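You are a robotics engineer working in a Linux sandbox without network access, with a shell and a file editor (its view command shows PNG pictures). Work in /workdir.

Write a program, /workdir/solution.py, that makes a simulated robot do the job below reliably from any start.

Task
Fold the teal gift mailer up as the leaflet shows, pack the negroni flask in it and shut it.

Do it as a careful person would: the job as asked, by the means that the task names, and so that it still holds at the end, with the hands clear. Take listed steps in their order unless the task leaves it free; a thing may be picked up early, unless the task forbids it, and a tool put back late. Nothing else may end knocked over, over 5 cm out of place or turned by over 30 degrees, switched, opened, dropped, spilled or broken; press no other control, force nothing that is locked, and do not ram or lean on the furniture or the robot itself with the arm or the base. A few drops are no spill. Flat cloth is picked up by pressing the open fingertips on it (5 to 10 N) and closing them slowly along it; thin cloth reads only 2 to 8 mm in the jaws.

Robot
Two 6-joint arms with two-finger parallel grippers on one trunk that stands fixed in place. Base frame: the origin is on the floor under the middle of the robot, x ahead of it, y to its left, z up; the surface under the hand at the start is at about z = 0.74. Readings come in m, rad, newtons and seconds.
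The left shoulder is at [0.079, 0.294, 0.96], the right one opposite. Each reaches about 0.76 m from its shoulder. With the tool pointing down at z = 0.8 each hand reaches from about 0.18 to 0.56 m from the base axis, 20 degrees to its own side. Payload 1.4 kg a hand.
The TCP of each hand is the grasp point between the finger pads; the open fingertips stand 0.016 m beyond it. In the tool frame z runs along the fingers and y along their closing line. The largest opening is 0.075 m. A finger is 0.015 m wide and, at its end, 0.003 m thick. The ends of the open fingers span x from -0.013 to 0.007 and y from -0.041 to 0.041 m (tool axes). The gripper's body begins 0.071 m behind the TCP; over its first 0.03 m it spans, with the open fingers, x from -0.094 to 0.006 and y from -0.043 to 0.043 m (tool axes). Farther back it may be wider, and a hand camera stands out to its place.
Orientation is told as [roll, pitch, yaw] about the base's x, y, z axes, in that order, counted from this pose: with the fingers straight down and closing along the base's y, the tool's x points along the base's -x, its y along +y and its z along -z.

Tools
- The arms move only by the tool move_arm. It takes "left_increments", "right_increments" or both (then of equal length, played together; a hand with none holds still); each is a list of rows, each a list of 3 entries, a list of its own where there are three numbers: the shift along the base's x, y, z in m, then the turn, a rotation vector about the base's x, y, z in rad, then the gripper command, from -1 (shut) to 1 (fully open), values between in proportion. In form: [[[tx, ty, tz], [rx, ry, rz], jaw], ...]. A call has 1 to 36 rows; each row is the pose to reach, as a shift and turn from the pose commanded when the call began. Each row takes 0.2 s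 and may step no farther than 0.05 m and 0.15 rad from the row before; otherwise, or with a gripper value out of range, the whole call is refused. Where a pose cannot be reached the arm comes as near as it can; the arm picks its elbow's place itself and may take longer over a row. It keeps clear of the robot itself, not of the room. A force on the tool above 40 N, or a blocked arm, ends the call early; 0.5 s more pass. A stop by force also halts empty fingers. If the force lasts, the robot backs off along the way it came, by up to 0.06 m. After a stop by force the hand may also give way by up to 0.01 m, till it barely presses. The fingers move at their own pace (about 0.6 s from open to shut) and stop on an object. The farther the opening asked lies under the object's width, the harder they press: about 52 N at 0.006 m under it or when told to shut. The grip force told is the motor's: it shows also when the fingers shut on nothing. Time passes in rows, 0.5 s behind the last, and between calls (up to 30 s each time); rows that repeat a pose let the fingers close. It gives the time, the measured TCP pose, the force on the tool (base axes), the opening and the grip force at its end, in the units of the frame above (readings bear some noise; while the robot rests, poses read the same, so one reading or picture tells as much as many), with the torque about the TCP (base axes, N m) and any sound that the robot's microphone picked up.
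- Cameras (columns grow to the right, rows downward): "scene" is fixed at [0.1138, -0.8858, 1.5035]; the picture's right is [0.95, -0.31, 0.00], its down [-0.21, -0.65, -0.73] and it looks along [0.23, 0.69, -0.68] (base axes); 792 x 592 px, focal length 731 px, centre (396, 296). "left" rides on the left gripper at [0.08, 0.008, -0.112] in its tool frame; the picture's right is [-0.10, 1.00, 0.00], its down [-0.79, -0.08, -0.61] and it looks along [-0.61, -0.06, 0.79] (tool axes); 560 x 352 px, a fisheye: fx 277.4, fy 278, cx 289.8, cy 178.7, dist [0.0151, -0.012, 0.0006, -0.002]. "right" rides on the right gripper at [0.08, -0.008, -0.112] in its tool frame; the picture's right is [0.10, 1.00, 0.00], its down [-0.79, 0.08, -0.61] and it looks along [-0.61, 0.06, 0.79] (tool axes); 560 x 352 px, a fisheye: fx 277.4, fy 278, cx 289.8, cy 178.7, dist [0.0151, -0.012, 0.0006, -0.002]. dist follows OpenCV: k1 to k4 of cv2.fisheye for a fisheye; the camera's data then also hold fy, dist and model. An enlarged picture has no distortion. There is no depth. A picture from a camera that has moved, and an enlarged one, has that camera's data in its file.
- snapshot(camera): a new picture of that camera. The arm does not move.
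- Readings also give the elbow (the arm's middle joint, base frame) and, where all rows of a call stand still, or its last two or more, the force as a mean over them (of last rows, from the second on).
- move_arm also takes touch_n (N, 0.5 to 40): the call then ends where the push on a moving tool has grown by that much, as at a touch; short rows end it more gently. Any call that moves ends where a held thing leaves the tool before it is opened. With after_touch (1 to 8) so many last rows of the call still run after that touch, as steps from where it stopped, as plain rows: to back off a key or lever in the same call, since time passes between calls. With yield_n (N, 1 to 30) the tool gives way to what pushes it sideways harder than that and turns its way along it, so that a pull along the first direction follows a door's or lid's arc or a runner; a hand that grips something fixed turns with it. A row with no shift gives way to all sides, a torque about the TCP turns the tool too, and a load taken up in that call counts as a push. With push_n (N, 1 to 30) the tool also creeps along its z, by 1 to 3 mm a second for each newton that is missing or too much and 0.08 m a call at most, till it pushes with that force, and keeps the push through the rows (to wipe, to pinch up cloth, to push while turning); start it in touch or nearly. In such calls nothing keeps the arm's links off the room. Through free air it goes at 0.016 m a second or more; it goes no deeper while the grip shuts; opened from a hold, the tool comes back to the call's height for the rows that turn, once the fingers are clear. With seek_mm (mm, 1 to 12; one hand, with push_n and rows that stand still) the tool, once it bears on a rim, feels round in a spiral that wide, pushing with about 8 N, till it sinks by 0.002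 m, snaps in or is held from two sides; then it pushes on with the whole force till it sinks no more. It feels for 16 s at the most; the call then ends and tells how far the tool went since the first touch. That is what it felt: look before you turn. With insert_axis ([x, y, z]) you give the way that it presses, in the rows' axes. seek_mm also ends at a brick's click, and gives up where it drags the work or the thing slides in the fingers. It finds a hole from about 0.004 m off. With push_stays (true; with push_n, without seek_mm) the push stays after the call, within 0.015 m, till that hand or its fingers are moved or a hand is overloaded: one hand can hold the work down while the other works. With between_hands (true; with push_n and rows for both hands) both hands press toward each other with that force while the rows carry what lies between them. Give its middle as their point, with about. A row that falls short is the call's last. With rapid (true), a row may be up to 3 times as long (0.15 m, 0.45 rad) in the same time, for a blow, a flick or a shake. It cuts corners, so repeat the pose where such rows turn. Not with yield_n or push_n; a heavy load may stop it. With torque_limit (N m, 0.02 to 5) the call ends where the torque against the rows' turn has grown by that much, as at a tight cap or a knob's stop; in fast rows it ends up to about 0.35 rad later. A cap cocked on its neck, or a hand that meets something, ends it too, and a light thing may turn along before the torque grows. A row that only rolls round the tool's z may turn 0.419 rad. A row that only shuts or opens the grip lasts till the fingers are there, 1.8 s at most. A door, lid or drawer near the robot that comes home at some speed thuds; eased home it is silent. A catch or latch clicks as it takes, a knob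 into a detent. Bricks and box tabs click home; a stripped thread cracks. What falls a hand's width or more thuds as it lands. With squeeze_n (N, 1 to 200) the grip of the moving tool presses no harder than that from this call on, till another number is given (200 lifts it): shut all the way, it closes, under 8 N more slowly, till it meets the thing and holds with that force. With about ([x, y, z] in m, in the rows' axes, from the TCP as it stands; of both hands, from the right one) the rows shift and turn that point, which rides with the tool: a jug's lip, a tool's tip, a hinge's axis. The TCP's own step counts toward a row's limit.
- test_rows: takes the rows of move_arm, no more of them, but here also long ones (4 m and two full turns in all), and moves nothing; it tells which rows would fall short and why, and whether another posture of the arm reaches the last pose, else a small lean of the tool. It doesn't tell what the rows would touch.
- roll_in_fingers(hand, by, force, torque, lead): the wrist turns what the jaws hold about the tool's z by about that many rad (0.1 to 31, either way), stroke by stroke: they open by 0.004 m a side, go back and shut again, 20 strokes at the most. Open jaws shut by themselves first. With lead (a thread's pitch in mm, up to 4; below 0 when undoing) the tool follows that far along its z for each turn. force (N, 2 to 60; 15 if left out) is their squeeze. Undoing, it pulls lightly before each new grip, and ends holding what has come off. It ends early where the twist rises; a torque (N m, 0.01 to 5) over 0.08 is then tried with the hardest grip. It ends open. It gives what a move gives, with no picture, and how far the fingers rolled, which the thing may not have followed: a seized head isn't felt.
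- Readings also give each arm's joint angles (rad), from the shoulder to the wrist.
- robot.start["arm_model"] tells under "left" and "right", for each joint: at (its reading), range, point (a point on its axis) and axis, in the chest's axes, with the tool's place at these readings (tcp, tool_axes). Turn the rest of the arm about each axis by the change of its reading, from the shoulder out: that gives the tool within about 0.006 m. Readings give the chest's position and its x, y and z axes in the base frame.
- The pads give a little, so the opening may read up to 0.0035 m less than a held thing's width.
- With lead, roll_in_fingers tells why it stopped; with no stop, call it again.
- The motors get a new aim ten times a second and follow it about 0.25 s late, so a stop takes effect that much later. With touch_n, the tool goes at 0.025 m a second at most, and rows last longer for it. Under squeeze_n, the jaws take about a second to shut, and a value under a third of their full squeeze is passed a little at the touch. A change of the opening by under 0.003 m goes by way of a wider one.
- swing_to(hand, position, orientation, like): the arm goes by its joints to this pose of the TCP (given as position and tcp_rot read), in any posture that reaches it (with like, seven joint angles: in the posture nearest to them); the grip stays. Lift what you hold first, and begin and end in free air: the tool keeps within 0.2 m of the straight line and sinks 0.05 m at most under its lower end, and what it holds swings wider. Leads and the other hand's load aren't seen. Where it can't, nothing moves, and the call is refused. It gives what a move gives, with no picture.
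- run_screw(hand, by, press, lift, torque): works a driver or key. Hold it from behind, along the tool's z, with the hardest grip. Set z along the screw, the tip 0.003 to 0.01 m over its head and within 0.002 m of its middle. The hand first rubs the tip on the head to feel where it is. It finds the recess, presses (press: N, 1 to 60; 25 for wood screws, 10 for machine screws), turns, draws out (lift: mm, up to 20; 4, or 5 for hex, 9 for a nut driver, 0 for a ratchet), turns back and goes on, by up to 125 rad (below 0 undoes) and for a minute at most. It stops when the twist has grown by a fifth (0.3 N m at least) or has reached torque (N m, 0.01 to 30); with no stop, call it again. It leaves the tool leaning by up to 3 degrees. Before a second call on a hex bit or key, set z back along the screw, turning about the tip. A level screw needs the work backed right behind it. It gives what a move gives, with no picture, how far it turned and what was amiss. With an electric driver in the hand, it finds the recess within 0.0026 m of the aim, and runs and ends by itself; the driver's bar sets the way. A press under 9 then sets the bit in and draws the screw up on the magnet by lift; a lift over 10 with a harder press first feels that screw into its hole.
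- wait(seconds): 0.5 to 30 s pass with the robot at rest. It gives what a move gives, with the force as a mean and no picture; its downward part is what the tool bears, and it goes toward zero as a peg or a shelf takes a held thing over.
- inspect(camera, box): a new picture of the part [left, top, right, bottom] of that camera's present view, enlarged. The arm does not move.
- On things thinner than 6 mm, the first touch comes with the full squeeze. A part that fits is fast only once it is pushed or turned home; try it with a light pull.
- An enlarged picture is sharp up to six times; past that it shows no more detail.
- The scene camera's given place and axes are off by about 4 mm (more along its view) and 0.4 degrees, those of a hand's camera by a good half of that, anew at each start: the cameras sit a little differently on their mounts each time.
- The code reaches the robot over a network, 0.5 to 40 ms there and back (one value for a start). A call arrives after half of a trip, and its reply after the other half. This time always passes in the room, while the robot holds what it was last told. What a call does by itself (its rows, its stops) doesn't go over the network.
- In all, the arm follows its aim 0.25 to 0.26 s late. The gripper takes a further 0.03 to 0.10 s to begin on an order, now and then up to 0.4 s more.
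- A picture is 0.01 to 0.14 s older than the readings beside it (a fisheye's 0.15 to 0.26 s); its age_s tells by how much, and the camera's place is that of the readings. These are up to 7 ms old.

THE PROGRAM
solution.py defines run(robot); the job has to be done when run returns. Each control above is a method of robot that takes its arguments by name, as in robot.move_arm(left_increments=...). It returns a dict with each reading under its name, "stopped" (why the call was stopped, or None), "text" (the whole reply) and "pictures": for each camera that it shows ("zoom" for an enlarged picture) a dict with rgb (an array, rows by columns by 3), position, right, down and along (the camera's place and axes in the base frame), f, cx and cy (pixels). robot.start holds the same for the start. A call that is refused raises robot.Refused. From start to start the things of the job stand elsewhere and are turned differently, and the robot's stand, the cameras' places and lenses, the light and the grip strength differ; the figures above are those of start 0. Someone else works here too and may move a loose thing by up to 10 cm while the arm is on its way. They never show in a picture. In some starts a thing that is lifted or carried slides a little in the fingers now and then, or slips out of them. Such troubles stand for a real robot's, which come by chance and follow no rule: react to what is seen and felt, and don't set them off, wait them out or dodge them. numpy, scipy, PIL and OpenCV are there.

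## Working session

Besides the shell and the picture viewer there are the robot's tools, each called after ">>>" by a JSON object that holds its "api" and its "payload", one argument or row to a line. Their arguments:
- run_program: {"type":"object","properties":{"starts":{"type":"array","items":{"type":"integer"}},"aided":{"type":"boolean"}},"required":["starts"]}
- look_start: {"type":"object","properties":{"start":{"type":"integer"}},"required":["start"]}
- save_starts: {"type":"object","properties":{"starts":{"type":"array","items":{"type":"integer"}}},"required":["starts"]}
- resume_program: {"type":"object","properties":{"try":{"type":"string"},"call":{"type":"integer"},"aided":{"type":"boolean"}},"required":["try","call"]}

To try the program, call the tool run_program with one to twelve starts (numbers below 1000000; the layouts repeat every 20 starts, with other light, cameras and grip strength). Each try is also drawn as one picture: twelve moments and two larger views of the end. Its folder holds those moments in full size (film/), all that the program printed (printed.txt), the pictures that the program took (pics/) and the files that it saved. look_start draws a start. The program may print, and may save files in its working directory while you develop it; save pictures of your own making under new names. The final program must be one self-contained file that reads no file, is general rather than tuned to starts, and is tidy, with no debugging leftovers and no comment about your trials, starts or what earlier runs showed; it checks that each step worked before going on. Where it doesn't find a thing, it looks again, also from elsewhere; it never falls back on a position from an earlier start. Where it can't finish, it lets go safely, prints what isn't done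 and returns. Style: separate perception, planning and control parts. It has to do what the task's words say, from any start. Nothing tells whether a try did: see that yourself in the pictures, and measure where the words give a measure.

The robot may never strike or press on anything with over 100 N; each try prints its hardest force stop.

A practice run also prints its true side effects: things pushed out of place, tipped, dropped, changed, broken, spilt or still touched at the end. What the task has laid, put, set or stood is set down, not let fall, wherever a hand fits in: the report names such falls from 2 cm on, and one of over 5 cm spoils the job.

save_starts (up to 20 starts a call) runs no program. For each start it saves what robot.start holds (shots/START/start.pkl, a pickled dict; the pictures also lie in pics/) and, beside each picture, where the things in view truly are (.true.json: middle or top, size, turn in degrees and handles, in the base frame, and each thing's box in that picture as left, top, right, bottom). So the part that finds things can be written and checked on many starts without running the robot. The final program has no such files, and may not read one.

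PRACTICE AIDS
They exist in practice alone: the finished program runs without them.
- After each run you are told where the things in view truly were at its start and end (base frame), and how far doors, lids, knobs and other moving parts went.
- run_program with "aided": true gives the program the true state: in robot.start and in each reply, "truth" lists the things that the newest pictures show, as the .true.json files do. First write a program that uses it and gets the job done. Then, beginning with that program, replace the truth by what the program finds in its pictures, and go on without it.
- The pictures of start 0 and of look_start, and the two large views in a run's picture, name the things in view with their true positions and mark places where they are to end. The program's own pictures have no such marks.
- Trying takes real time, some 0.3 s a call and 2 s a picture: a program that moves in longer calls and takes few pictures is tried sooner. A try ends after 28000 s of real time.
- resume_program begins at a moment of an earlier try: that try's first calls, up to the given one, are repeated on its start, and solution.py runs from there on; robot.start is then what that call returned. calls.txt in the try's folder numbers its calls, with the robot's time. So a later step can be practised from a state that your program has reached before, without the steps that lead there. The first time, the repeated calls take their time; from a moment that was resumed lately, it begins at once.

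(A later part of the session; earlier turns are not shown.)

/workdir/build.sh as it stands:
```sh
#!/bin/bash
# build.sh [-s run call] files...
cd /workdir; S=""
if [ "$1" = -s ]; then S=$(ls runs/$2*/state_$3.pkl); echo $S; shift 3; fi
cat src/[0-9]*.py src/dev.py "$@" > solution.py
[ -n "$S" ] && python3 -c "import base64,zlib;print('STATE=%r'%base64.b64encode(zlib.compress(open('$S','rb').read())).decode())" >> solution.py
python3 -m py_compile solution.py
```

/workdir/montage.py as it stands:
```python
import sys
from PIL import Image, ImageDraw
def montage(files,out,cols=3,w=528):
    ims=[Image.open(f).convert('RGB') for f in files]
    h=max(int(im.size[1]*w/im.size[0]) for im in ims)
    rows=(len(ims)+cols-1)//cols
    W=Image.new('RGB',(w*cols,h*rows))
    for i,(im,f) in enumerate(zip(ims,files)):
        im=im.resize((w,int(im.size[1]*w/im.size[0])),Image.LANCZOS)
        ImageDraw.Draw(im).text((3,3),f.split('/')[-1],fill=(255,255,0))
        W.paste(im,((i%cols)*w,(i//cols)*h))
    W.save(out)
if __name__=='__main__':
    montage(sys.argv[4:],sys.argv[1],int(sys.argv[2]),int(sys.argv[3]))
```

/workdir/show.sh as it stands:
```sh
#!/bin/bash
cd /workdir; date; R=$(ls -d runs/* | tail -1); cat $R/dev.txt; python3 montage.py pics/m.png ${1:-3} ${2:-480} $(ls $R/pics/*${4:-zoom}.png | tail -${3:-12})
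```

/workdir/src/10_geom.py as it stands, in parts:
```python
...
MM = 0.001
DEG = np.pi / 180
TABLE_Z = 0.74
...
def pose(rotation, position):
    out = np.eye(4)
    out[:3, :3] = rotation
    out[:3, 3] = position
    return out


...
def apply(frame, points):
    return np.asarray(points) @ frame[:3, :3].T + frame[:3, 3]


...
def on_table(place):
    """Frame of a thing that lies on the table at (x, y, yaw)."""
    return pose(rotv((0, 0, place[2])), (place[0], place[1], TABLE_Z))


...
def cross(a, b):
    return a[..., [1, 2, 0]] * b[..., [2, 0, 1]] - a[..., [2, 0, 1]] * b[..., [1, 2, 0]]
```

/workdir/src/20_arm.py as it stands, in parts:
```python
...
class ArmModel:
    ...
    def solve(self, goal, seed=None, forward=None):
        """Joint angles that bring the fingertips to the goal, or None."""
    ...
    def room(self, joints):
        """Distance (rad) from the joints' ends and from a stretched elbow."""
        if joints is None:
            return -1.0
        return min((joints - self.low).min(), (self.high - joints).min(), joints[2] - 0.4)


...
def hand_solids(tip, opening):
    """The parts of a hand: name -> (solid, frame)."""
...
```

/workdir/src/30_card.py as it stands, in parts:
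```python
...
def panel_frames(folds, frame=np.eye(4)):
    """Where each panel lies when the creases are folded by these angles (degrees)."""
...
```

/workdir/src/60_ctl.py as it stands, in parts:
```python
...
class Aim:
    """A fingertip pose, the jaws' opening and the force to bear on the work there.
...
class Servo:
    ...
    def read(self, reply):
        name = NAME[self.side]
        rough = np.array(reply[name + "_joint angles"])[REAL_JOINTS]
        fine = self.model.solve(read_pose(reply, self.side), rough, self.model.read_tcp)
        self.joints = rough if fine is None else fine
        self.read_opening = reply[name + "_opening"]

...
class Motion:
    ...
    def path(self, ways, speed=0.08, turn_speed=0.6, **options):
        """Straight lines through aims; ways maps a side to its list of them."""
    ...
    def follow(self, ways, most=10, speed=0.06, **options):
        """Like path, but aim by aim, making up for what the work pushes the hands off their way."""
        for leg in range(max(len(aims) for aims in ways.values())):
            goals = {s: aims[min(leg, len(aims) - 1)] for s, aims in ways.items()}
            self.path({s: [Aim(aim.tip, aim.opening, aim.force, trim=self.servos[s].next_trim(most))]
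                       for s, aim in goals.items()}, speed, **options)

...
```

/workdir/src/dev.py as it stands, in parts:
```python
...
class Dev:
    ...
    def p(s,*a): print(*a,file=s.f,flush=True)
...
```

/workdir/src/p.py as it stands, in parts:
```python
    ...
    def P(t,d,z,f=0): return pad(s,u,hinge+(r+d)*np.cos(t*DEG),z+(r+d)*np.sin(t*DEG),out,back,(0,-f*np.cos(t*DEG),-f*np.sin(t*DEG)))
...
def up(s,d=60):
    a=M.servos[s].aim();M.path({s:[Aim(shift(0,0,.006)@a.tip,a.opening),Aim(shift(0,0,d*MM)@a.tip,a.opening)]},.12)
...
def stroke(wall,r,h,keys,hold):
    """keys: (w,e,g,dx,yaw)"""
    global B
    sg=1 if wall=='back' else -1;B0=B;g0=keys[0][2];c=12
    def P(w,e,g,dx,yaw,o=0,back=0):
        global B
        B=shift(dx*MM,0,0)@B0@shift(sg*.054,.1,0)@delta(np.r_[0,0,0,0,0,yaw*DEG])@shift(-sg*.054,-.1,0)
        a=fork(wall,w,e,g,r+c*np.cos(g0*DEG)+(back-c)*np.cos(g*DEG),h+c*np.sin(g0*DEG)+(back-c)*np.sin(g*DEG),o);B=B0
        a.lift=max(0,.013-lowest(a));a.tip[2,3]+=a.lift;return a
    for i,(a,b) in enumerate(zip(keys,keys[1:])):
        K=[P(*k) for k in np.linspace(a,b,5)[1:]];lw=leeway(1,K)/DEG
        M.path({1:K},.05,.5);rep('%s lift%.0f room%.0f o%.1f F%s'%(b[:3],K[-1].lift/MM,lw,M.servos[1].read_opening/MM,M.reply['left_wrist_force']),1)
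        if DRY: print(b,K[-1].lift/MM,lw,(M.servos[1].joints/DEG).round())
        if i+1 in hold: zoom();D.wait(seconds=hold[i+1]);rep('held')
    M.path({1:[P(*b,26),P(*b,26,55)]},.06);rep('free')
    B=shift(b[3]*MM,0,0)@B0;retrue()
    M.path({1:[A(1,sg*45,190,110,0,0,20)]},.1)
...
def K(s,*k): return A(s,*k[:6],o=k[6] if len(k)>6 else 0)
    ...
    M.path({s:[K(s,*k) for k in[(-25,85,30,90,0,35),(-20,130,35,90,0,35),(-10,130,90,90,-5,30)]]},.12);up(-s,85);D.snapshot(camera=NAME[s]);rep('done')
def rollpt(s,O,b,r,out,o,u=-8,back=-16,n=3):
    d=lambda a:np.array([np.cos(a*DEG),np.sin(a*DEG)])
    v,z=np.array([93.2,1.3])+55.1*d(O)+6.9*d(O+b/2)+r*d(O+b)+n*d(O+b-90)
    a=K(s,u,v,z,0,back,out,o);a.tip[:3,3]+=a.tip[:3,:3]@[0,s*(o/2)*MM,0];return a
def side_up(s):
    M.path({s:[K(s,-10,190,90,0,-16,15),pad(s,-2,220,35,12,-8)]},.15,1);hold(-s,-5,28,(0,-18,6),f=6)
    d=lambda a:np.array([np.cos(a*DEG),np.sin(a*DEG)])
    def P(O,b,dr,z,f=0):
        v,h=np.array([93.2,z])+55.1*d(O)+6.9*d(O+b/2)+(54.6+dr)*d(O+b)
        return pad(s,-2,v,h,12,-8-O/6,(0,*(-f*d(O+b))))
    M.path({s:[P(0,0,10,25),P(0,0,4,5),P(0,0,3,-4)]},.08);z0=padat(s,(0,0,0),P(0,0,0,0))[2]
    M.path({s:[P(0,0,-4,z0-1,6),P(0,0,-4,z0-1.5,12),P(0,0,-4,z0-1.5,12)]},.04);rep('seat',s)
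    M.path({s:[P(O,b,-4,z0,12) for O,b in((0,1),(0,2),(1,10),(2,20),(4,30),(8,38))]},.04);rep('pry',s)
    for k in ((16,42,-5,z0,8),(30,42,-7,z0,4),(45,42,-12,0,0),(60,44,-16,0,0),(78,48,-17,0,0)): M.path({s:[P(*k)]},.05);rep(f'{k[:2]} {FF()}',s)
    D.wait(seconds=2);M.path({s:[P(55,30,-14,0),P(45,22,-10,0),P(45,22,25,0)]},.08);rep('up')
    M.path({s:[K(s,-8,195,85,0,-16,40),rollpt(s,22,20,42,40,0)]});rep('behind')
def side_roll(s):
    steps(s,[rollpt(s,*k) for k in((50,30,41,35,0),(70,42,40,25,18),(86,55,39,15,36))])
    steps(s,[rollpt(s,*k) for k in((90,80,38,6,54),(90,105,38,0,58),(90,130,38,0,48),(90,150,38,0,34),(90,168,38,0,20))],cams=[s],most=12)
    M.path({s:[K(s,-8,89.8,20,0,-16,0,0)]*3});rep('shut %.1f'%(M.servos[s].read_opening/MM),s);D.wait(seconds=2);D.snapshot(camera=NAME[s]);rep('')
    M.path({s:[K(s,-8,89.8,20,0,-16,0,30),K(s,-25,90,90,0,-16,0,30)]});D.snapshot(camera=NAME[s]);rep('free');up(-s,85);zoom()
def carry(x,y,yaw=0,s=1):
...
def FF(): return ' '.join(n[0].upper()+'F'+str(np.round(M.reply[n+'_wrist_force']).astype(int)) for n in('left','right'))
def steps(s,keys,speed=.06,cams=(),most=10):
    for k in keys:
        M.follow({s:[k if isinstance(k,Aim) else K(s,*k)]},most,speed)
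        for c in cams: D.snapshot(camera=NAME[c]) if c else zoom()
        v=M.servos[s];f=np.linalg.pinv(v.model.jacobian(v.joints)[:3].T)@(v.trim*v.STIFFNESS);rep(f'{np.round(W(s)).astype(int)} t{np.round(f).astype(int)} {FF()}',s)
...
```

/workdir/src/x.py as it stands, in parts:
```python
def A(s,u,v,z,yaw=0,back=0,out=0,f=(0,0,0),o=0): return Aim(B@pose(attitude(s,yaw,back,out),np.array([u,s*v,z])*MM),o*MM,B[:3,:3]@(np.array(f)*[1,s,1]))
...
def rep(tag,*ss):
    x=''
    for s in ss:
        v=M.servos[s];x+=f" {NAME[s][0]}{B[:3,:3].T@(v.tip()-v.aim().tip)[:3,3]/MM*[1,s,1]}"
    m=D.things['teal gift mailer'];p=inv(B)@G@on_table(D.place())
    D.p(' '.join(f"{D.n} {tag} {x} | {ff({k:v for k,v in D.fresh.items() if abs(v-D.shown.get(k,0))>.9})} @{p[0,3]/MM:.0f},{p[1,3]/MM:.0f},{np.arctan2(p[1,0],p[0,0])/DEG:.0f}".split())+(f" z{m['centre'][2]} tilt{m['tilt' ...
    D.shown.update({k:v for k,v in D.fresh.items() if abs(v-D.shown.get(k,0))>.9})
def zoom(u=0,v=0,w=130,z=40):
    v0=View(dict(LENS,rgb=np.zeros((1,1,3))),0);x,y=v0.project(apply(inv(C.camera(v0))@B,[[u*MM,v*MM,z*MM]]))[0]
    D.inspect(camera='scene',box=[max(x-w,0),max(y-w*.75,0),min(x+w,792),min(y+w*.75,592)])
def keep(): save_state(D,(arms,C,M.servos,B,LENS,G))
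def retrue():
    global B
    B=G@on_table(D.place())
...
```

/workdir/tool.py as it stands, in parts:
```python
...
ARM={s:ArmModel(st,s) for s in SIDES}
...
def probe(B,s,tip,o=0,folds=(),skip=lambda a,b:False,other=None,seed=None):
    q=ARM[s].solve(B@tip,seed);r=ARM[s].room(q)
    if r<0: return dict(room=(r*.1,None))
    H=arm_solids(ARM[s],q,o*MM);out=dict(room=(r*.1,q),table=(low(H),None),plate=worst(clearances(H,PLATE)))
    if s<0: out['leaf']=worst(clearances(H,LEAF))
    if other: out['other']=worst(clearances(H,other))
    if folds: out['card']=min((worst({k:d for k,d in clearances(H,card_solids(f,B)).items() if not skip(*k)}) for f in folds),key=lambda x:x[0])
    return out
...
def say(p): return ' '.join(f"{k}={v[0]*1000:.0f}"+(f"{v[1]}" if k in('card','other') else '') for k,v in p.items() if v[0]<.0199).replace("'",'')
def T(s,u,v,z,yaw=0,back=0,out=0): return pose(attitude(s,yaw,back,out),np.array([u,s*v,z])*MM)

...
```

```bash
cd /workdir && cat >> tool.py <<'E'
def best(fn,x0,sd,n=150,seed=0):
    """random search; fn(x) -> list of probes"""
    rng=np.random.default_rng(seed);x=np.array(x0,float);sd=np.array(sd,float)
    def val(x):
        v=np.array([d[0] for p in fn(x) for d in p.values()])*1000
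        return -3*np.log(np.exp(-np.clip(v,-60,20)/3).sum())
    b=val(x)
    for i in range(n):
        y=x+sd*rng.normal(size=len(x))*(1-.8*i/n)*(rng.random(len(x))<.7);c=val(y)
        if c>b: x,b=y,c
    print(x.round(),'|',' | '.join(say(p) for p in fn(x)));return x
E
cat > s4.py <<'E'
from tool import *
F={'front':78,'back':77}
def warc(sg,w,r,v,n,*att): return (sg*(54+r*np.cos(w*DEG)+n*np.sin(w*DEG)),v,1.3+r*np.sin(w*DEG)-n*np.cos(w*DEG),*att)
for pl in ((.37,.05,0),(.34,.05,0),(.37,.05,15*DEG),(.37,.05,-15*DEG)):
  B=on_table(pl)
  x=best(lambda a:[probe(B,1,T(1,*k,*a),0,[F],lambda a,b:b=='back' and a[-1]==0) for k in((88,140,42),warc(1,77,42,76,7))],(0,12,55),(15,6,6))
  print(ARM[1].solve(B@T(1,88,140,42,*x))/DEG)
E
python3 s4.py
```

```text
[-24.  18.  40.] | room=10 card=12((finger, 1, 0), (back ear, 1)) | card=0((finger, 1, 0), (back ear, 1))
[-1.8 74.4 46.2 82.5 51.3 14. ]
[ 3. 19. 53.] | room=10 card=15((finger, 1, 0), (back ear, 1)) | card=2((finger, -1, 0), (wing, 1))
[ -3.   71.9  56.5  82.   40.1 -20.8]
[28. 31. 47.] | room=13 card=14((finger, 1, 0), (back ear, 1)) | card=3((finger, -1, 0), (back ear, 1))
[ -5.3  68.6  62.3  80.7  40.  -32.9]
[-21. -10.  58.] | card=13((finger, 1, 0), (back ear, 1)) | card=-3((finger, 1, 1), (back ear, 1))
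[-2.1 72.4 54.  65.4 32.3 -3.1]
```

```bash
cd /workdir && cat >> src/p.py <<'E'
def warc(sg,w,r,v,n,*att): return (sg*(54+r*np.cos(w*DEG)+n*np.sin(w*DEG)),v,1.3+r*np.sin(w*DEG)-n*np.cos(w*DEG),*att)
def press_walls(pb=156,pf=156):
    h=(0,185,4,90,0,35)
    M.path({-1:[A(-1,0,170,90,*h[3:],o=70),A(-1,0,185,14,*h[3:],o=70),A(-1,*h,o=70),A(-1,*h,o=70,f=(0,0,-4))]},.1)
    at=(-15,16,45)
    M.path({1:[K(1,20,175,90,0,0,35),K(1,88,160,50,-15,8,45),K(1,88,125,42,*at),K(1,*warc(1,58,45,76,7,*at))]},.1)
    for w,n in((78,7),(100,6),(120,5),(140,4),(pb,3),(pb,3)): M.follow({1:[K(1,*warc(1,w,42,76,n,*at))]},8);rep(f'b{w} {FF()}',1)
    zoom();D.wait(seconds=5);rep('held')
    M.path({1:[K(1,*warc(1,w,42,76,7,*at)) for w in(135,115,95,70)]+[K(1,80,160,50,-15,8,45)]});rep('rel')
    at=(90,-22,25)
    M.path({1:[K(1,10,175,90,20,-5,35),K(1,-80,100,90,*at),K(1,-88,50,60,*at),K(1,*warc(-1,58,45,45,4,*at))]},.12)
    for w,n in((78,4),(100,4),(120,4),(140,3),(pf,3),(pf,3)): M.follow({1:[K(1,*warc(-1,w,42,45,n,*at))]},8);rep(f'f{w} {FF()}',1)
    zoom();D.wait(seconds=5);rep('held')
    M.path({1:[K(1,*warc(-1,w,42,45,5,*at)) for w in(135,115,95,70)]+[K(1,-70,110,90,*at)]});up(-1,85);D.wait(seconds=5);rep('rel');zoom()
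E
cat > src/e6.py <<'E'
def experiment():
    rep('start');press_walls();retrue();keep()
E
./build.sh -s 041 132 src/x.py src/p.py src/e6.py && timeout 250 python3 dry.py
```

```text
runs/041_start0/state_132.pkl
dry done
```

>>> {"api": "resume_program", "payload": {
  "try": "041_start0",
  "call": 132,
  "aided": true
}}

```text
start 0: the program ran to its end; ended at 255 s after 25 calls; force stops 0; side effects: none; picture: runs/048_start0/film.png
truly, at the start (base frame, m): teal gift mailer middle [0.29, -0.026, 0.741], turned -94.0 degrees; negroni flask middle [0.45, 0.341, 0.753], turned 97.0 degrees; teal gift mailer inside top [0.294, -0.026, 0.743], turned -94.0 degrees; teal gift mailer left inner wall middle [0.303, 0.156, 0.741], turned to 0.0 degrees (shut 90.0, open 0.0); teal gift mailer left wall top middle [0.301, 0.126, 0.741], turned to 0.0 degrees (shut 90.0, open 0.0); teal gift mailer left outer wall middle [0.299, 0.095, 0.741], turned to -0.0 degrees (shut 90.0, open 0.0); teal gift mailer left back ear middle [0.378, 0.082, 0.741], turned to 0.0 degrees (shut 90.0, open 0.0); teal gift mailer right outer wall middle [0.282, -0.146, 0.741], turned to -0.0 degrees (shut 90.0, open 0.0); teal gift mailer right front ear middle [0.203, -0.133, 0.741], turned to -0.0 degrees (shut 90.0, open 0.0); teal gift mailer front wall middle [0.209, -0.02, 0.741], turned to 0.0 degrees (shut 90.0, open 0.0); teal gift mailer left front ear middle [0.218, 0.093, 0.741], turned to -0.0 degrees (shut 90.0, open 0.0); teal gift mailer right wall top middle [0.28, -0.177, 0.741], turned to 0.0 degrees (shut 90.0, open 0.0); teal gift mailer left lid wing middle [0.459, 0.065, 0.741], turned to 0.0 degrees (shut 90.0, open 0.0); teal gift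 mailer right back ear middle [0.363, -0.144, 0.741], turned to 0.0 degrees (shut 90.0, open 0.0); teal gift mailer back wall middle [0.372, -0.031, 0.741], turned to -0.0 degrees (shut 90.0, open 0.0); teal gift mailer right inner wall middle [0.278, -0.207, 0.741], turned to 0.0 degrees (shut 90.0, open 0.0)
truly, at the end (base frame, m): teal gift mailer middle [0.348, 0.047, 0.741], turned -79.0 degrees; negroni flask middle [0.45, 0.341, 0.753], turned 97.0 degrees; teal gift mailer inside top [0.352, 0.047, 0.743], turned -79.0 degrees; teal gift mailer left front ear middle [0.27, 0.147, 0.767], turned to 5.3 degrees (shut 90.0, open 0.0); teal gift mailer right inner wall middle [0.382, -0.132, 0.741], turned to 0.1 degrees (shut 90.0, open 0.0); teal gift mailer left lid wing middle [0.404, 0.161, 0.847], turned to 1.3 degrees (shut 90.0, open 0.0); teal gift mailer right wall top middle [0.377, -0.102, 0.742], turned to -0.1 degrees (shut 90.0, open 0.0); teal gift mailer left outer wall middle [0.325, 0.166, 0.742], turned to 0.0 degrees (shut 90.0, open 0.0); teal gift mailer left wall top middle [0.32, 0.196, 0.742], turned to 0.2 degrees (shut 90.0, open 0.0); teal gift mailer left back ear middle [0.386, 0.169, 0.767], turned to -0.8 degrees (shut 90.0, open 0.0); teal gift mailer right front ear middle [0.31, -0.076, 0.767], turned to -1.2 degrees (shut 90.0, open 0.0); teal gift mailer right outer wall middle [0.371, -0.072, 0.742], turned to 0.0 degrees (shut 90.0, open 0.0); teal gift mailer right lid wing middle [0.443, -0.039, 0.847], turned to 1.2 degrees (shut 90.0, open 0.0); teal gift mailer left inner wall middle [0.314, 0.226, 0.742], turned to 0.0 degrees (shut 90.0, open 0.0); teal gift mailer right back ear middle [0.428, -0.054, 0.767],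 turned to -0.3 degrees (shut 90.0, open 0.0); teal gift mailer front wall middle [0.289, 0.035, 0.768], turned to 77.0 degrees (shut 90.0, open 0.0)
truly, parts that move: teal gift mailer left inner wall turns from 90 (shut) to 0 (open) degrees: 0 at the start, 0 to 0 on the way, 0 at the end; teal gift mailer left wall top turns from 90 (shut) to 0 (open) degrees: 0 at the start, 0 to 0.2 on the way, 0.2 at the end; teal gift mailer left outer wall turns from 90 (shut) to 0 (open) degrees: -0 at the start, -0 to 0.1 on the way, 0 at the end; teal gift mailer left back ear turns from 90 (shut) to 0 (open) degrees: 0 at the start, -0.8 to 0 on the way, -0.8 at the end; teal gift mailer right outer wall turns from 90 (shut) to 0 (open) degrees: -0 at the start, -0 to 0.7 on the way, 0 at the end; teal gift mailer right front ear turns from 90 (shut) to 0 (open) degrees: -0 at the start, -1.3 to -0 on the way, -1.2 at the end; teal gift mailer front wall turns from 90 (shut) to 0 (open) degrees: 0 at the start, 0 to 79.6 on the way, 77 at the end; teal gift mailer left front ear turns from 90 (shut) to 0 (open) degrees: -0 at the start, -0 to 5.3 on the way, 5.3 at the end
```

```bash
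cd /workdir && ./show.sh 3 480 3
```

```text
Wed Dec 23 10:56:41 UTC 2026
133 start | front=78 Lfear=5.3 back=76 Rfear=-1.3 Lwing=1.4 Rwing=1.2 @-0,-0,0
136 b78 LF[ 6 1 -2] RF[-4 -6 19] l[-0.1 0.2 -0.9] | back=77 @-0,-0,1
137 b100 LF[ 6 1 -1] RF[-3 -4 14] l[ 1. 0.5 -0.8] | back=82 @-8,1,4
138 b120 LF[ 5 1 -2] RF[-2 -2 13] l[0.9 0.1 0.2] | back=90 @-14,0,6
139 b140 LF[ 4 1 -1] RF[-2 -1 11] l[ 1.2 -0.7 0.1] | back=99 @-19,0,7
140 b156 LF[1 0 0] RF[-2 -1 10] l[ 1. -0.1 -0.6] | @-26,-1,9
141 b156 LF[-1 0 1] RF[-2 -1 10] l[ 2. -0. -0.6] | back=94 @-27,-1,10
143 held | @-27,-1,10
144 rel | back=78 @-27,-1,10
146 f78 LF[-1 1 1] RF[-2 -2 10] l[ 4.8 -2.7 2.7] | @-27,-1,10
147 f100 LF[-3 0 2] RF[-2 -2 11] l[ 0.7 0.2 -0.2] | @-27,-1,10
148 f120 LF[-2 1 1] RF[-1 -1 12] l[ 2.4 -1.6 1.1] | @-27,-1,10
149 f140 LF[-2 1 2] RF[-2 -2 11] l[-0.7 1. -1.2] | @-27,-1,10
150 f156 LF[-2 0 1] RF[-2 -2 11] l[-0.2 0. -0.5] | @-27,-1,10
151 f156 LF[ 2 -2 -2] RF[-1 -2 11] l[ 0.3 0.2 -0.5] | @-27,-1,10
153 held | @-27,-1,10
156 rel | @-27,-1,10
== checkpoint 157
```

```bash
cd /workdir && head -5 runs/039*/dev.txt; cat > s4.py <<'E'
from tool import *
def fork(B,wall,w,e,g,r,h):
    F=panel_frames({wall:w,(wall+' ear',1):e},B)[wall+' ear',1];sg=1 if wall=='back' else -1
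    z=-np.array([sg*np.sin(g*DEG),np.cos(g*DEG),0]);y=np.array([0,0,-1.])
    return F@pose(np.c_[np.cross(y,z),y,z],np.array([sg*(54+h),90+r,1.3])*MM)
for wall,x in (('back',.385),('back',.42),('back',.35),('front',.33),('front',.40)):
 for w,e,g in ((158,0,38),(170,-8,30),(180,-8,20),(180,-8,38),(180,0,10),(190,-8,10)):
  o=[]
  for yaw in (-30,-15,0,15,30):
    B=on_table((x,.05,yaw*DEG));t=fork(B,wall,w,e,g,20,25)
    H=hand_solids(t,0);lift=max(0,.011-min(apply(at,so.corners)[:,2].min()-TABLE_Z for k,(so,at) in H.items() if k[-1]!=0));t[2,3]+=lift
    q=None
    for k in np.linspace(0,1,8):
        tt=fork(B,wall,60+k*(w-60),40+k*(e-40),g,20,25);tt[2,3]+=lift;q=ARM[1].solve(tt,q)
    p=probe(np.eye(4),1,t,seed=q)
    o.append(f"{yaw}:{ARM[1].room(q)/DEG:.0f}"+(f"/J{np.argmin(np.minimum(q-ARM[1].low,ARM[1].high-q))+1}" if q is not None else '')+(f" t{p['table'][0]*1000:.0f} p{p['plate'][0]*1000:.0f}" if 'table' in p else ''))
  print(wall,x,w,e,g,'lift %.0f w=%.0f'%(lift/MM,w-np.arcsin(lift/.108)/DEG),o)
E
python3 s4.py
```

```text
103 pry z0 -2.1 seat [-1.8 -4.9 0.7] o 30.5 l[ 1.5 2.6 -4.6] | Lbear=28 front=80 Lwing=1.3 Rbear=1.3 Rfear=-1.4 Rtop=1.1 Lfear=5.1 @4,0,-1
105 off | Lbear=11 @4,0,-1
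107 fork l[ 6.7 1.4 -3.4] | Lbear=41 @5,1,-1
108 clamp 2.2 l[4.2 0. 0.1] | Lbear=47 back=1.3 @5,1,-1
== checkpoint 111
back 0.385 158 0 38 lift 31 w=142 ['-30:-20/J6', '-15:16/J6 t11 p20', '0:-19/J4', '15:-43/J4', '30:-50/J4']
back 0.385 170 -8 30 lift 35 w=151 ['-30:-70/J6', '-15:-12/J6', '0:-13/J4', '15:-45/J4', '30:-59/J4']
back 0.385 180 -8 20 lift 50 w=152 ['-30:-124/J6', '-15:-59/J6', '0:-7/J4', '15:-45/J4', '30:-67/J4']
back 0.385 180 -8 38 lift 56 w=149 ['-30:-16/J6', '-15:-13/J4', '0:-40/J4', '15:-58/J4', '30:-61/J4']
back 0.385 180 0 10 lift 60 w=146 ['-30:-152/J6', '-15:-160/J4', '0:-30/J4', '15:-51/J4', '30:-72/J4']
back 0.385 190 -8 10 lift 70 w=149 ['-30:-148/J6', '-15:-46/J4', '0:-33/J6', '15:-33/J4', '30:-65/J4']
back 0.42 158 0 38 lift 31 w=142 ['-30:-20/J6', '-15:15/J6 t11 p20', '0:-8/J4', '15:-30/J4', '30:-38/J4']
back 0.42 170 -8 30 lift 35 w=151 ['-30:-69/J6', '-15:-11/J6', '0:-3/J4', '15:-31/J4', '30:-46/J4']
back 0.42 180 -8 20 lift 50 w=152 ['-30:-123/J6', '-15:-56/J6', '0:2/J4 t11 p20', '15:-32/J4', '30:-54/J4']
back 0.42 180 -8 38 lift 56 w=149 ['-30:-16/J6', '-15:-5/J4', '0:-28/J4', '15:-46/J4', '30:-51/J4']
back 0.42 180 0 10 lift 60 w=146 ['-30:-57', '-15:-150/J4', '0:-22/J4', '15:-41/J4', '30:-60/J4']
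back 0.42 190 -8 10 lift 70 w=149 ['-30:-57', '-15:-39/J4', '0:-29/J6', '15:-22/J4', '30:-51/J4']
back 0.35 158 0 38 lift 31 w=142 ['-30:-19/J6', '-15:7/J4 t11 p20', '0:-32/J4', '15:-59/J4', '30:-61/J4']
back 0.35 170 -8 30 lift 35 w=151 ['-30:-70/J6', '-15:-12/J6', '0:-25/J4', '15:-60/J4', '30:-72/J4']
back 0.35 180 -8 20 lift 50 w=152 ['-30:-124/J6', '-15:-63/J6', '0:-16/J4', '15:-59/J4', '30:-81/J4']
back 0.35 180 -8 38 lift 56 w=149 ['-30:-17/J6', '-15:-23/J4', '0:-53/J4', '15:-72/J4', '30:-69/J4']
back 0.35 180 0 10 lift 60 w=146 ['-30:-152/J6', '-15:-168/J4', '0:-39/J4', '15:-63/J4', '30:-85/J4']
back 0.35 190 -8 10 lift 70 w=149 ['-30:-148/J6', '-15:-52/J4', '0:-38/J6', '15:-46/J4', '30:-81/J4']
front 0.33 158 0 38 lift 56 w=127 ['-30:-42/J4', '-15:-17/J4', '0:1/J4 t11 p20', '15:22/J4 t11 p20', '30:-5/J6']
front 0.33 170 -8 30 lift 42 w=147 ['-30:-34/J4', '-15:-12/J4', '0:7/J4 t7 p20', '15:6/J6 t10 p20', '30:-47/J6']
front 0.33 180 -8 20 lift 46 w=155 ['-30:-31/J4', '-15:-11/J4', '0:8/J4 t-2 p20', '15:-1/J6', '30:-116/J6']
front 0.33 180 -8 38 lift 48 w=154 ['-30:-57', '-15:-27/J4', '0:-9/J4', '15:10/J4 t-3 p16', '30:-1/J6']
front 0.33 180 0 10 lift 60 w=146 ['-30:-32/J4', '-15:-14/J4', '0:3/J4 t-19 p20', '15:3/J5 t-19 p14', '30:-152/J6']
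front 0.33 190 -8 10 lift 53 w=160 ['-30:-26/J4', '-15:-6/J4', '0:2/J6 t3 p17', '15:-30/J6', '30:-151/J6']
front 0.4 158 0 38 lift 56 w=127 ['-30:-57', '-15:-44/J4', '0:-14/J4', '15:10/J4 t11 p20', '30:-9/J6']
front 0.4 170 -8 30 lift 42 w=147 ['-30:-57', '-15:-33/J4', '0:-7/J4', '15:4/J6 t10 p20', '30:-52/J6']
front 0.4 180 -8 20 lift 46 w=155 ['-30:-57', '-15:-29/J4', '0:-5/J4', '15:-6/J6', '30:-117/J6']
front 0.4 180 -8 38 lift 48 w=154 ['-30:-57', '-15:-57', '0:-25/J4', '15:-4/J4', '30:-4/J6']
front 0.4 180 0 10 lift 60 w=146 ['-30:-57', '-15:-31/J4', '0:-12/J4', '15:-0/J5', '30:-152/J6']
front 0.4 190 -8 10 lift 53 w=160 ['-30:-57', '-15:-22/J4', '0:0/J6 t3 p20', '15:-49/J6', '30:-149/J6']
```

```bash
cd /workdir && python3 - <<'E'
s=open('src/p.py').read()
i=s.index('def press_walls')
s=s[:i]+'''def bend(sg,v,at,peak,n0):
    for w,r in((78,50),(88,46),(100,41),(115,37),(135,37),(peak,39),(peak,39)):
        N=2.5*min(1,(w-78)/40);t=1.3*np.clip((150-w)/30,0,1);c,si=np.cos(w*DEG),np.sin(w*DEG)
        k=warc(sg,w,r,v,np.interp(w,[90,156],[n0,3]),*at)
        a=A(1,*k,f=(sg*N*(-si-t*c),0,N*(c-t*si)))
        M.follow({1:[a]},4 if w>120 else 0);rep(f'{w} {FF()}',1)
    zoom();D.wait(seconds=5);rep('held')
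    M.path({1:[K(1,*warc(sg,w,40,v,n0,*at)) for w in(135,115,95,70)]});rep('rel')
def press_walls(pb=156,pf=156,held=1):
    h=(0,185,4,90,0,35)
    if held: M.path({-1:[A(-1,0,170,90,*h[3:],o=70),A(-1,0,185,14,*h[3:],o=70),A(-1,*h,o=70),A(-1,*h,o=70,f=(0,0,-4))]},.1)
    at=(-15,16,45)
    M.path({1:[K(1,20,175,90,0,0,35),K(1,88,160,50,-15,8,45),K(1,88,125,44,*at),K(1,*warc(1,58,52,76,7,*at))]},.1)
    bend(1,76,at,pb,7);M.path({1:[K(1,80,160,50,-15,8,45)]});retrue()
    at=(90,-22,25)
    M.path({1:[K(1,10,175,90,20,-5,35),K(1,-80,100,90,*at),K(1,-88,40,60,*at),K(1,*warc(-1,58,52,30,4,*at))]},.12)
    bend(-1,30,at,pf,4);M.path({1:[K(1,-70,110,90,*at)]})
    if held: up(-1,85)
    D.wait(seconds=5);rep('rel');zoom()
'''
open('src/p.py','w').write(s)
E
./build.sh -s 041 132 src/x.py src/p.py src/e6.py && timeout 250 python3 dry.py
```

```text
runs/041_start0/state_132.pkl
141 self.path({s: [Aim(aim.tip, aim.opening, aim.force [((rail, table), 5)]
142 self.path({s: [Aim(aim.tip, aim.opening, aim.force [((rail, table), 5)]
dry done
```

>>> {"api": "resume_program", "payload": {
  "try": "041_start0",
  "call": 132,
  "aided": true
}}

```text
start 0: the program ran to its end; ended at 257 s after 29 calls; force stops 0; side effects: none; picture: runs/049_start0/film.png
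truly, at the start (base frame, m): teal gift mailer middle [0.29, -0.026, 0.741], turned -94.0 degrees; negroni flask middle [0.45, 0.341, 0.753], turned 97.0 degrees; teal gift mailer inside top [0.294, -0.026, 0.743], turned -94.0 degrees; teal gift mailer left inner wall middle [0.303, 0.156, 0.741], turned to 0.0 degrees (shut 90.0, open 0.0); teal gift mailer left wall top middle [0.301, 0.126, 0.741], turned to 0.0 degrees (shut 90.0, open 0.0); teal gift mailer left outer wall middle [0.299, 0.095, 0.741], turned to -0.0 degrees (shut 90.0, open 0.0); teal gift mailer left back ear middle [0.378, 0.082, 0.741], turned to 0.0 degrees (shut 90.0, open 0.0); teal gift mailer right outer wall middle [0.282, -0.146, 0.741], turned to -0.0 degrees (shut 90.0, open 0.0); teal gift mailer right front ear middle [0.203, -0.133, 0.741], turned to -0.0 degrees (shut 90.0, open 0.0); teal gift mailer front wall middle [0.209, -0.02, 0.741], turned to 0.0 degrees (shut 90.0, open 0.0); teal gift mailer left front ear middle [0.218, 0.093, 0.741], turned to -0.0 degrees (shut 90.0, open 0.0); teal gift mailer right wall top middle [0.28, -0.177, 0.741], turned to 0.0 degrees (shut 90.0, open 0.0); teal gift mailer left lid wing middle [0.459, 0.065, 0.741], turned to 0.0 degrees (shut 90.0, open 0.0); teal gift mailer right back ear middle [0.363, -0.144, 0.741], turned to 0.0 degrees (shut 90.0, open 0.0); teal gift mailer back wall middle [0.372, -0.031, 0.741], turned to -0.0 degrees (shut 90.0, open 0.0); teal gift mailer right inner wall middle [0.278, -0.207, 0.741], turned to 0.0 degrees (shut 90.0, open 0.0)
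truly, at the end (base frame, m): teal gift mailer middle [0.382, 0.048, 0.742], turned -88.0 degrees; negroni flask middle [0.45, 0.341, 0.753], turned 97.0 degrees; teal gift mailer inside top [0.386, 0.048, 0.743], turned -88.0 degrees; teal gift mailer right inner wall middle [0.386, -0.134, 0.741], turned to 0.2 degrees (shut 90.0, open 0.0); teal gift mailer left front ear middle [0.322, 0.159, 0.768], turned to 5.4 degrees (shut 90.0, open 0.0); teal gift mailer right wall top middle [0.386, -0.104, 0.742], turned to -0.2 degrees (shut 90.0, open 0.0); teal gift mailer right front ear middle [0.326, -0.067, 0.767], turned to -1.2 degrees (shut 90.0, open 0.0); teal gift mailer right outer wall middle [0.385, -0.073, 0.742], turned to 0.0 degrees (shut 90.0, open 0.0); teal gift mailer right lid wing middle [0.466, -0.052, 0.846], turned to 1.2 degrees (shut 90.0, open 0.0); teal gift mailer right back ear middle [0.445, -0.064, 0.767], turned to -0.3 degrees (shut 90.0, open 0.0); teal gift mailer front wall middle [0.323, 0.046, 0.768], turned to 80.2 degrees (shut 90.0, open 0.0); teal gift mailer left outer wall middle [0.378, 0.169, 0.741], turned to -0.0 degrees (shut 90.0, open 0.0); teal gift mailer left wall top middle [0.377, 0.199, 0.742], turned to 0.2 degrees (shut 90.0, open 0.0); teal gift mailer left inner wall middle [0.377, 0.23, 0.742], turned to 0.0 degrees (shut 90.0, open 0.0); teal gift mailer left back ear middle [0.44, 0.163, 0.767], turned to -0.8 degrees (shut 90.0, open 0.0); teal gift mailer left lid wing middle [0.46, 0.152, 0.846], turned to 1.3 degrees (shut 90.0, open 0.0)
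truly, parts that move: teal gift mailer left inner wall turns from 90 (shut) to 0 (open) degrees: 0 at the start, 0 to 0 on the way, 0 at the end; teal gift mailer left wall top turns from 90 (shut) to 0 (open) degrees: 0 at the start, 0 to 0.2 on the way, 0.2 at the end; teal gift mailer left outer wall turns from 90 (shut) to 0 (open) degrees: -0 at the start, -0 to 0.1 on the way, -0 at the end; teal gift mailer left back ear turns from 90 (shut) to 0 (open) degrees: 0 at the start, -0.8 to 0 on the way, -0.8 at the end; teal gift mailer right outer wall turns from 90 (shut) to 0 (open) degrees: -0 at the start, -0 to 0.7 on the way, 0 at the end; teal gift mailer right front ear turns from 90 (shut) to 0 (open) degrees: -0 at the start, -1.3 to -0 on the way, -1.2 at the end; teal gift mailer front wall turns from 90 (shut) to 0 (open) degrees: 0 at the start, 0 to 107.8 on the way, 80.2 at the end; teal gift mailer left front ear turns from 90 (shut) to 0 (open) degrees: -0 at the start, -0 to 5.4 on the way, 5.4 at the end
```

```bash
cd /workdir && ./show.sh 3 480 3
```

```text
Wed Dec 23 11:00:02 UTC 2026
133 start | front=78 Lfear=5.3 back=76 Rfear=-1.3 Lwing=1.4 Rwing=1.2 @-0,-0,0
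136 78 LF[ 6 1 -2] RF[-4 -5 18] l[ 0.2 0.5 -1.5] | @-0,-0,1
137 88 LF[ 5 1 -1] RF[-3 -5 17] l[ 0.6 0.8 -2. ] | back=82 @-2,1,1
138 100 LF[ 5 1 -2] RF[-3 -4 14] l[-0.1 1. -3.1] | back=84 @-7,1,3
139 115 LF[ 4 2 -3] RF[-2 -2 12] l[ 1. 0.7 -5.4] | @-13,0,5
140 135 LF[ 5 1 -2] RF[-2 -1 10] l[ 1.8 1.5 -2.8] | back=89 @-18,0,7
141 156 LF[ 4 1 -2] RF[-1 -1 9] l[-0.1 1.1 -0.9] | @-28,-1,10
142 156 LF[ 0 0 -1] RF[-2 -1 9] l[ 1.7 -0.7 1.1] | back=85 @-28,-1,10
144 held | @-28,-1,10
145 rel | back=78 @-28,-1,10
148 78 LF[-1 -1 -3] RF[-2 -2 11] l[ 0.6 -2.5 1.8] | front=78 @0,-0,0
149 88 LF[-3 2 1] RF[-1 -2 10] l[-0.2 0.3 0.1] | front=87 @0,-0,0
150 100 LF[-4 2 2] RF[-2 0 10] l[-1.1 1.2 -1.2] | front=98 @1,-0,0
151 115 LF[-3 0 1] RF[-1 -1 9] l[-5.2 3.7 -4. ] | front=104 @3,0,-1
152 135 LF[-3 2 3] RF[-1 0 8] l[-3.5 3.1 -3.5] | front=108 back=76 @14,0,-3
153 156 LF[-3 1 2] RF[0 0 5] l[ 1. -0.2 0.6] | front=98 back=75 @32,-4,-9
154 156 LF[-1 0 0] RF[0 0 7] l[ 2.1 -0.9 0.8] | front=93 @35,-6,-9
156 held | @35,-6,-9
157 rel | front=80 @35,-6,-9
160 rel | @35,-6,-9
== checkpoint 161
```

```bash
cd /workdir && python3 - <<'E'
s=open('src/p.py').read()
s=s.replace("def rollpt(s,O,b,r,out,o,u=-8,back=-16,n=3)","def rollpt(s,O,b,r,out,o,u=-18,back=-22,n=3)")
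s=s.replace("K(s,-8,195,85,0,-16,40)","K(s,-18,195,85,0,-20,40)").replace("K(s,-8,89.8,20,0,-16,0,","K(s,-18,89.8,20,0,-22,0,").replace("K(s,-25,90,90,0,-16,0,30)","K(s,-35,90,90,0,-22,0,30)")
s=s.replace("rep('free');up(-s,85);zoom()","rep('free')")
s+='''def earpt(s,w,o,dz=0,r=30,h=34):
    return K(s,54+h*np.cos(w*DEG)-r*np.sin(w*DEG)-dz*.3,91,1.3+h*np.sin(w*DEG)+r*np.cos(w*DEG)+dz,0,-22-(w-77),0,o)
def prop(s):
    up(s,85);M.path({s:[earpt(s,77,40,45),earpt(s,77,40),earpt(s,77,0),earpt(s,77,0)]},.1);rep('clamp %.1f'%(M.servos[s].read_opening/MM),s)
    for w in (86,95,95): M.follow({s:[earpt(s,w,0)]},6);rep(f'prop {FF()}',s)
def unprop(s): M.path({s:[earpt(s,95,40),earpt(s,95,40,60)]},.1);rep('unprop')
'''
open('src/p.py','w').write(s)
E
cat > src/e6.py <<'E'
def experiment():
    retrue();rep('start');side_up(1);keep();prop(-1);keep();side_roll(1);unprop(-1);zoom();keep()
E
./build.sh -s 047 207 src/x.py src/p.py src/e6.py && timeout 250 python3 dry.py
```

```text
runs/047_start0/state_207.pkl
dry done
```

>>> {"api": "resume_program", "payload": {
  "try": "047_start0",
  "call": 207,
  "aided": true
}}

```text
start 0: the program ran to its end; ended at 404 s after 39 calls; force stops 0; side effects: none; picture: runs/050_start0/film.png
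truly, at the start (base frame, m): teal gift mailer middle [0.29, -0.026, 0.741], turned -94.0 degrees; negroni flask middle [0.45, 0.341, 0.753], turned 97.0 degrees; teal gift mailer inside top [0.294, -0.026, 0.743], turned -94.0 degrees; teal gift mailer left inner wall middle [0.303, 0.156, 0.741], turned to 0.0 degrees (shut 90.0, open 0.0); teal gift mailer left wall top middle [0.301, 0.126, 0.741], turned to 0.0 degrees (shut 90.0, open 0.0); teal gift mailer left outer wall middle [0.299, 0.095, 0.741], turned to -0.0 degrees (shut 90.0, open 0.0); teal gift mailer left back ear middle [0.378, 0.082, 0.741], turned to 0.0 degrees (shut 90.0, open 0.0); teal gift mailer right outer wall middle [0.282, -0.146, 0.741], turned to -0.0 degrees (shut 90.0, open 0.0); teal gift mailer right front ear middle [0.203, -0.133, 0.741], turned to -0.0 degrees (shut 90.0, open 0.0); teal gift mailer front wall middle [0.209, -0.02, 0.741], turned to 0.0 degrees (shut 90.0, open 0.0); teal gift mailer left front ear middle [0.218, 0.093, 0.741], turned to -0.0 degrees (shut 90.0, open 0.0); teal gift mailer right wall top middle [0.28, -0.177, 0.741], turned to 0.0 degrees (shut 90.0, open 0.0); teal gift mailer left lid wing middle [0.459, 0.065, 0.741], turned to 0.0 degrees (shut 90.0, open 0.0); teal gift mailer right back ear middle [0.363, -0.144, 0.741], turned to 0.0 degrees (shut 90.0, open 0.0); teal gift mailer back wall middle [0.372, -0.031, 0.741], turned to -0.0 degrees (shut 90.0, open 0.0); teal gift mailer right inner wall middle [0.278, -0.207, 0.741], turned to 0.0 degrees (shut 90.0, open 0.0)
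truly, at the end (base frame, m): teal gift mailer middle [0.389, 0.039, 0.741], turned -98.0 degrees; negroni flask middle [0.452, 0.347, 0.753], turned 94.0 degrees; teal gift mailer inside top [0.393, 0.039, 0.743], turned -98.0 degrees; teal gift mailer left front ear middle [0.366, 0.137, 0.771], turned to 81.3 degrees (shut 90.0, open 0.0); teal gift mailer right front ear middle [0.341, -0.05, 0.771], turned to 79.0 degrees (shut 90.0, open 0.0); teal gift mailer right back ear middle [0.413, -0.06, 0.772], turned to 77.4 degrees (shut 90.0, open 0.0); teal gift mailer right lid wing middle [0.452, -0.072, 0.847], turned to 0.2 degrees (shut 90.0, open 0.0); teal gift mailer right outer wall middle [0.373, -0.081, 0.742], turned to 0.2 degrees (shut 90.0, open 0.0); teal gift mailer left back ear middle [0.438, 0.128, 0.772], turned to 77.9 degrees (shut 90.0, open 0.0); teal gift mailer left outer wall middle [0.405, 0.159, 0.742], turned to 0.5 degrees (shut 90.0, open 0.0); teal gift mailer front wall middle [0.331, 0.047, 0.768], turned to 80.4 degrees (shut 90.0, open 0.0); teal gift mailer right wall top middle [0.369, -0.111, 0.742], turned to 0.8 degrees (shut 90.0, open 0.0); teal gift mailer lid middle [0.465, 0.029, 0.847], turned to -0.4 degrees (shut 90.0, open 0.0); teal gift mailer left lid wing middle [0.478, 0.13, 0.847], turned to 0.3 degrees (shut 90.0, open 0.0); teal gift mailer left wall top middle [0.409, 0.19, 0.743], turned to 11.8 degrees (shut 90.0, open 0.0); teal gift mailer back wall middle [0.448, 0.031, 0.769], turned to 78.0 degrees (shut 90.0, open 0.0)
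truly, parts that move: teal gift mailer left inner wall turns from 90 (shut) to 0 (open) degrees: 0 at the start, 0 to 15.3 on the way, 0.2 at the end; teal gift mailer left wall top turns from 90 (shut) to 0 (open) degrees: 0 at the start, 0 to 32.5 on the way, 11.8 at the end; teal gift mailer left outer wall turns from 90 (shut) to 0 (open) degrees: -0 at the start, -0 to 7.8 on the way, 0.5 at the end; teal gift mailer left back ear turns from 90 (shut) to 0 (open) degrees: 0 at the start, 0 to 78 on the way, 77.9 at the end; teal gift mailer right outer wall turns from 90 (shut) to 0 (open) degrees: -0 at the start, -0 to 0.3 on the way, 0.2 at the end; teal gift mailer right front ear turns from 90 (shut) to 0 (open) degrees: -0 at the start, -0 to 79.3 on the way, 79 at the end; teal gift mailer front wall turns from 90 (shut) to 0 (open) degrees: 0 at the start, 0 to 91.8 on the way, 80.4 at the end; teal gift mailer left front ear turns from 90 (shut) to 0 (open) degrees: -0 at the start, -0 to 89.1 on the way, 81.3 at the end
```

```bash
cd /workdir && ./show.sh 4 420 8 '[tm]'
```

```text
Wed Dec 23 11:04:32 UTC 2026
208 start | Lfear=81 Rfear=79 Rbear=77 Rwing=1.1 front=80 back=76 Lbear=78 @0,0,-0
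212 seat l[-3.3 5.3 0.9] | @0,0,-0
213 pry l[-3.2 2.7 -4.6] | Linner=15 Ltop=22 Louter=3.7 @0,0,-0
214 (16, 42) LF[5 3 1] RF[-2 -2 18] l[-3.4 3.8 -4.5] | Ltop=32 Louter=7.8 @0,0,-0
215 (30, 42) LF[ 1 0 -2] RF[-2 -2 19] l[-1.1 -0.7 -3.3] | Linner=0.1 Ltop=12 Louter=0.0 @0,0,-0
216 (45, 42) LF[ 3 0 -1] RF[-2 -2 16] l[ 0.6 1.2 -0.7] | @0,0,-0
217 (60, 44) LF[ 3 -1 -1] RF[-2 -3 18] l[-0.1 -0.1 -0.5] | @0,0,-0
218 (78, 48) LF[ 3 -1 -2] RF[-2 -3 18] l[-0.4 0.4 0.1] | @0,0,-0
220 up | @0,0,-0
221 behind | @0,0,-0
== checkpoint 221
223 clamp 2.2 r[ 0.9 -1.2 -1.3] | Rbear=89 back=74 Rinner=1.0 @3,1,-1
224 prop LF[0 0 0] RF[2 2 0] r[-1.6 -0.2 -0.3] | Rbear=87 back=82 @3,1,-2
225 prop LF[0 0 1] RF[2 3 0] r[-0.9 1. -0.7] | back=91 @5,1,-3
226 prop LF[0 0 2] RF[ 1 1 -1] r[ 0.1 -0.1 -0.2] | Rwing=0.2 @6,1,-3
== checkpoint 226
227 [-18 141 92] t[0 0 0] LF[ 3 0 -1] RF[2 2 0] l[-0.4 -0.3 2.4] | @6,1,-3
228 [-16 109 95] t[ 0 -1 -1] LF[ 0 0 -3] RF[2 2 0] l[0.8 1.4 0.3] | @6,1,-3 z0.742 tilt1
229 [-17 81 85] t[ 0 -1 -2] LF[-3 1 0] RF[0 2 0] l[ 0.1 -2.4 -0.3] | @6,1,-3 z0.742 tilt1
231 [-17 77 69] t[ 0 0 -1] LF[-3 1 0] RF[2 1 1] l[ 0.7 -1.4 0.1] | @7,1,-3 z0.742 tilt1
233 [-19 81 53] t[ 0 1 -1] LF[-2 1 1] RF[0 2 0] l[-0.8 2.2 -0.3] | @7,1,-3 z0.742 tilt1
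235 [-21 81 36] t[ 0 0 -1] LF[1 1 2] RF[1 1 0] l[-2.6 1.1 -1. ] | @7,1,-3 z0.742 tilt1
237 [-19 84 26] t[ 1 0 -1] LF[ 0 -1 2] RF[0 2 0] l[-0.6 2. -1.2] | @6,1,-3 z0.742 tilt1
239 [-17 85 20] t[ 0 -1 0] LF[-1 0 3] RF[1 1 0] l[ 1.1 -0. -0.7] | Lfear=87 @6,1,-3 z0.742 tilt1
240 shut 2.2 l[ 0.8 -1. -0.1] | Lfear=89 Rbear=88 back=92 @6,-2,-2 z0.743 tilt0
242 | @6,-2,-2 z0.743 tilt0
244 free | Lfear=81 @6,-2,-2 z0.743 tilt1
245 unprop | Rbear=77 back=78 @6,-2,-2
== checkpoint 246
```

```bash
cd /workdir && python3 - <<'E'
s=open('src/p.py').read()
i=s.index("    M.path({s:[P(O,b,-4,z0,12) for O,b in((0,1)");j=s.index("    steps(s,[rollpt(s,*k) for k in((90,80")
s=s[:i]+'''    M.path({s:[P(O,b,-4,z0,12) for O,b in((0,1),(0,2),(1,10),(2,20),(3,30),(4,40))]},.04);rep('pry',s)
    for k in ((4,52,-4,z0,8),(4,64,-4,z0,6),(4,74,-4,z0,4)): M.path({s:[P(*k)]},.05);rep(f'{k[:2]} {FF()}',s)
    D.wait(seconds=2);M.path({s:[P(4,60,-4,0),P(4,45,-2,0),P(4,35,20,0)]},.08);rep('up')
    M.path({s:[K(s,-18,225,30,0,-20,45),rollpt(s,0,8,66,45,0)]});rep('behind')
def side_roll(s):
    steps(s,[rollpt(s,*k) for k in((0,11,38,45,0),(8,24,37,45,0),(25,36,38,42,0),(50,42,40,35,0),(70,48,40,25,18),(86,58,39,15,36))])
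'''+s[j:]
s=s.replace("    for w in (86,95,95): M.follow({s:[earpt(s,w,0)]},6);rep(f'prop {FF()}',s)","    a=earpt(s,95,0);M.path({s:[earpt(s,86,0),a,Aim(a.tip,0,(0,0,-8))]});rep(f'prop {FF()}',s)")
open('src/p.py','w').write(s)
E
./build.sh -s 047 207 src/x.py src/p.py src/e6.py && timeout 250 python3 dry.py
```

```text
runs/047_start0/state_207.pkl
dry done
```

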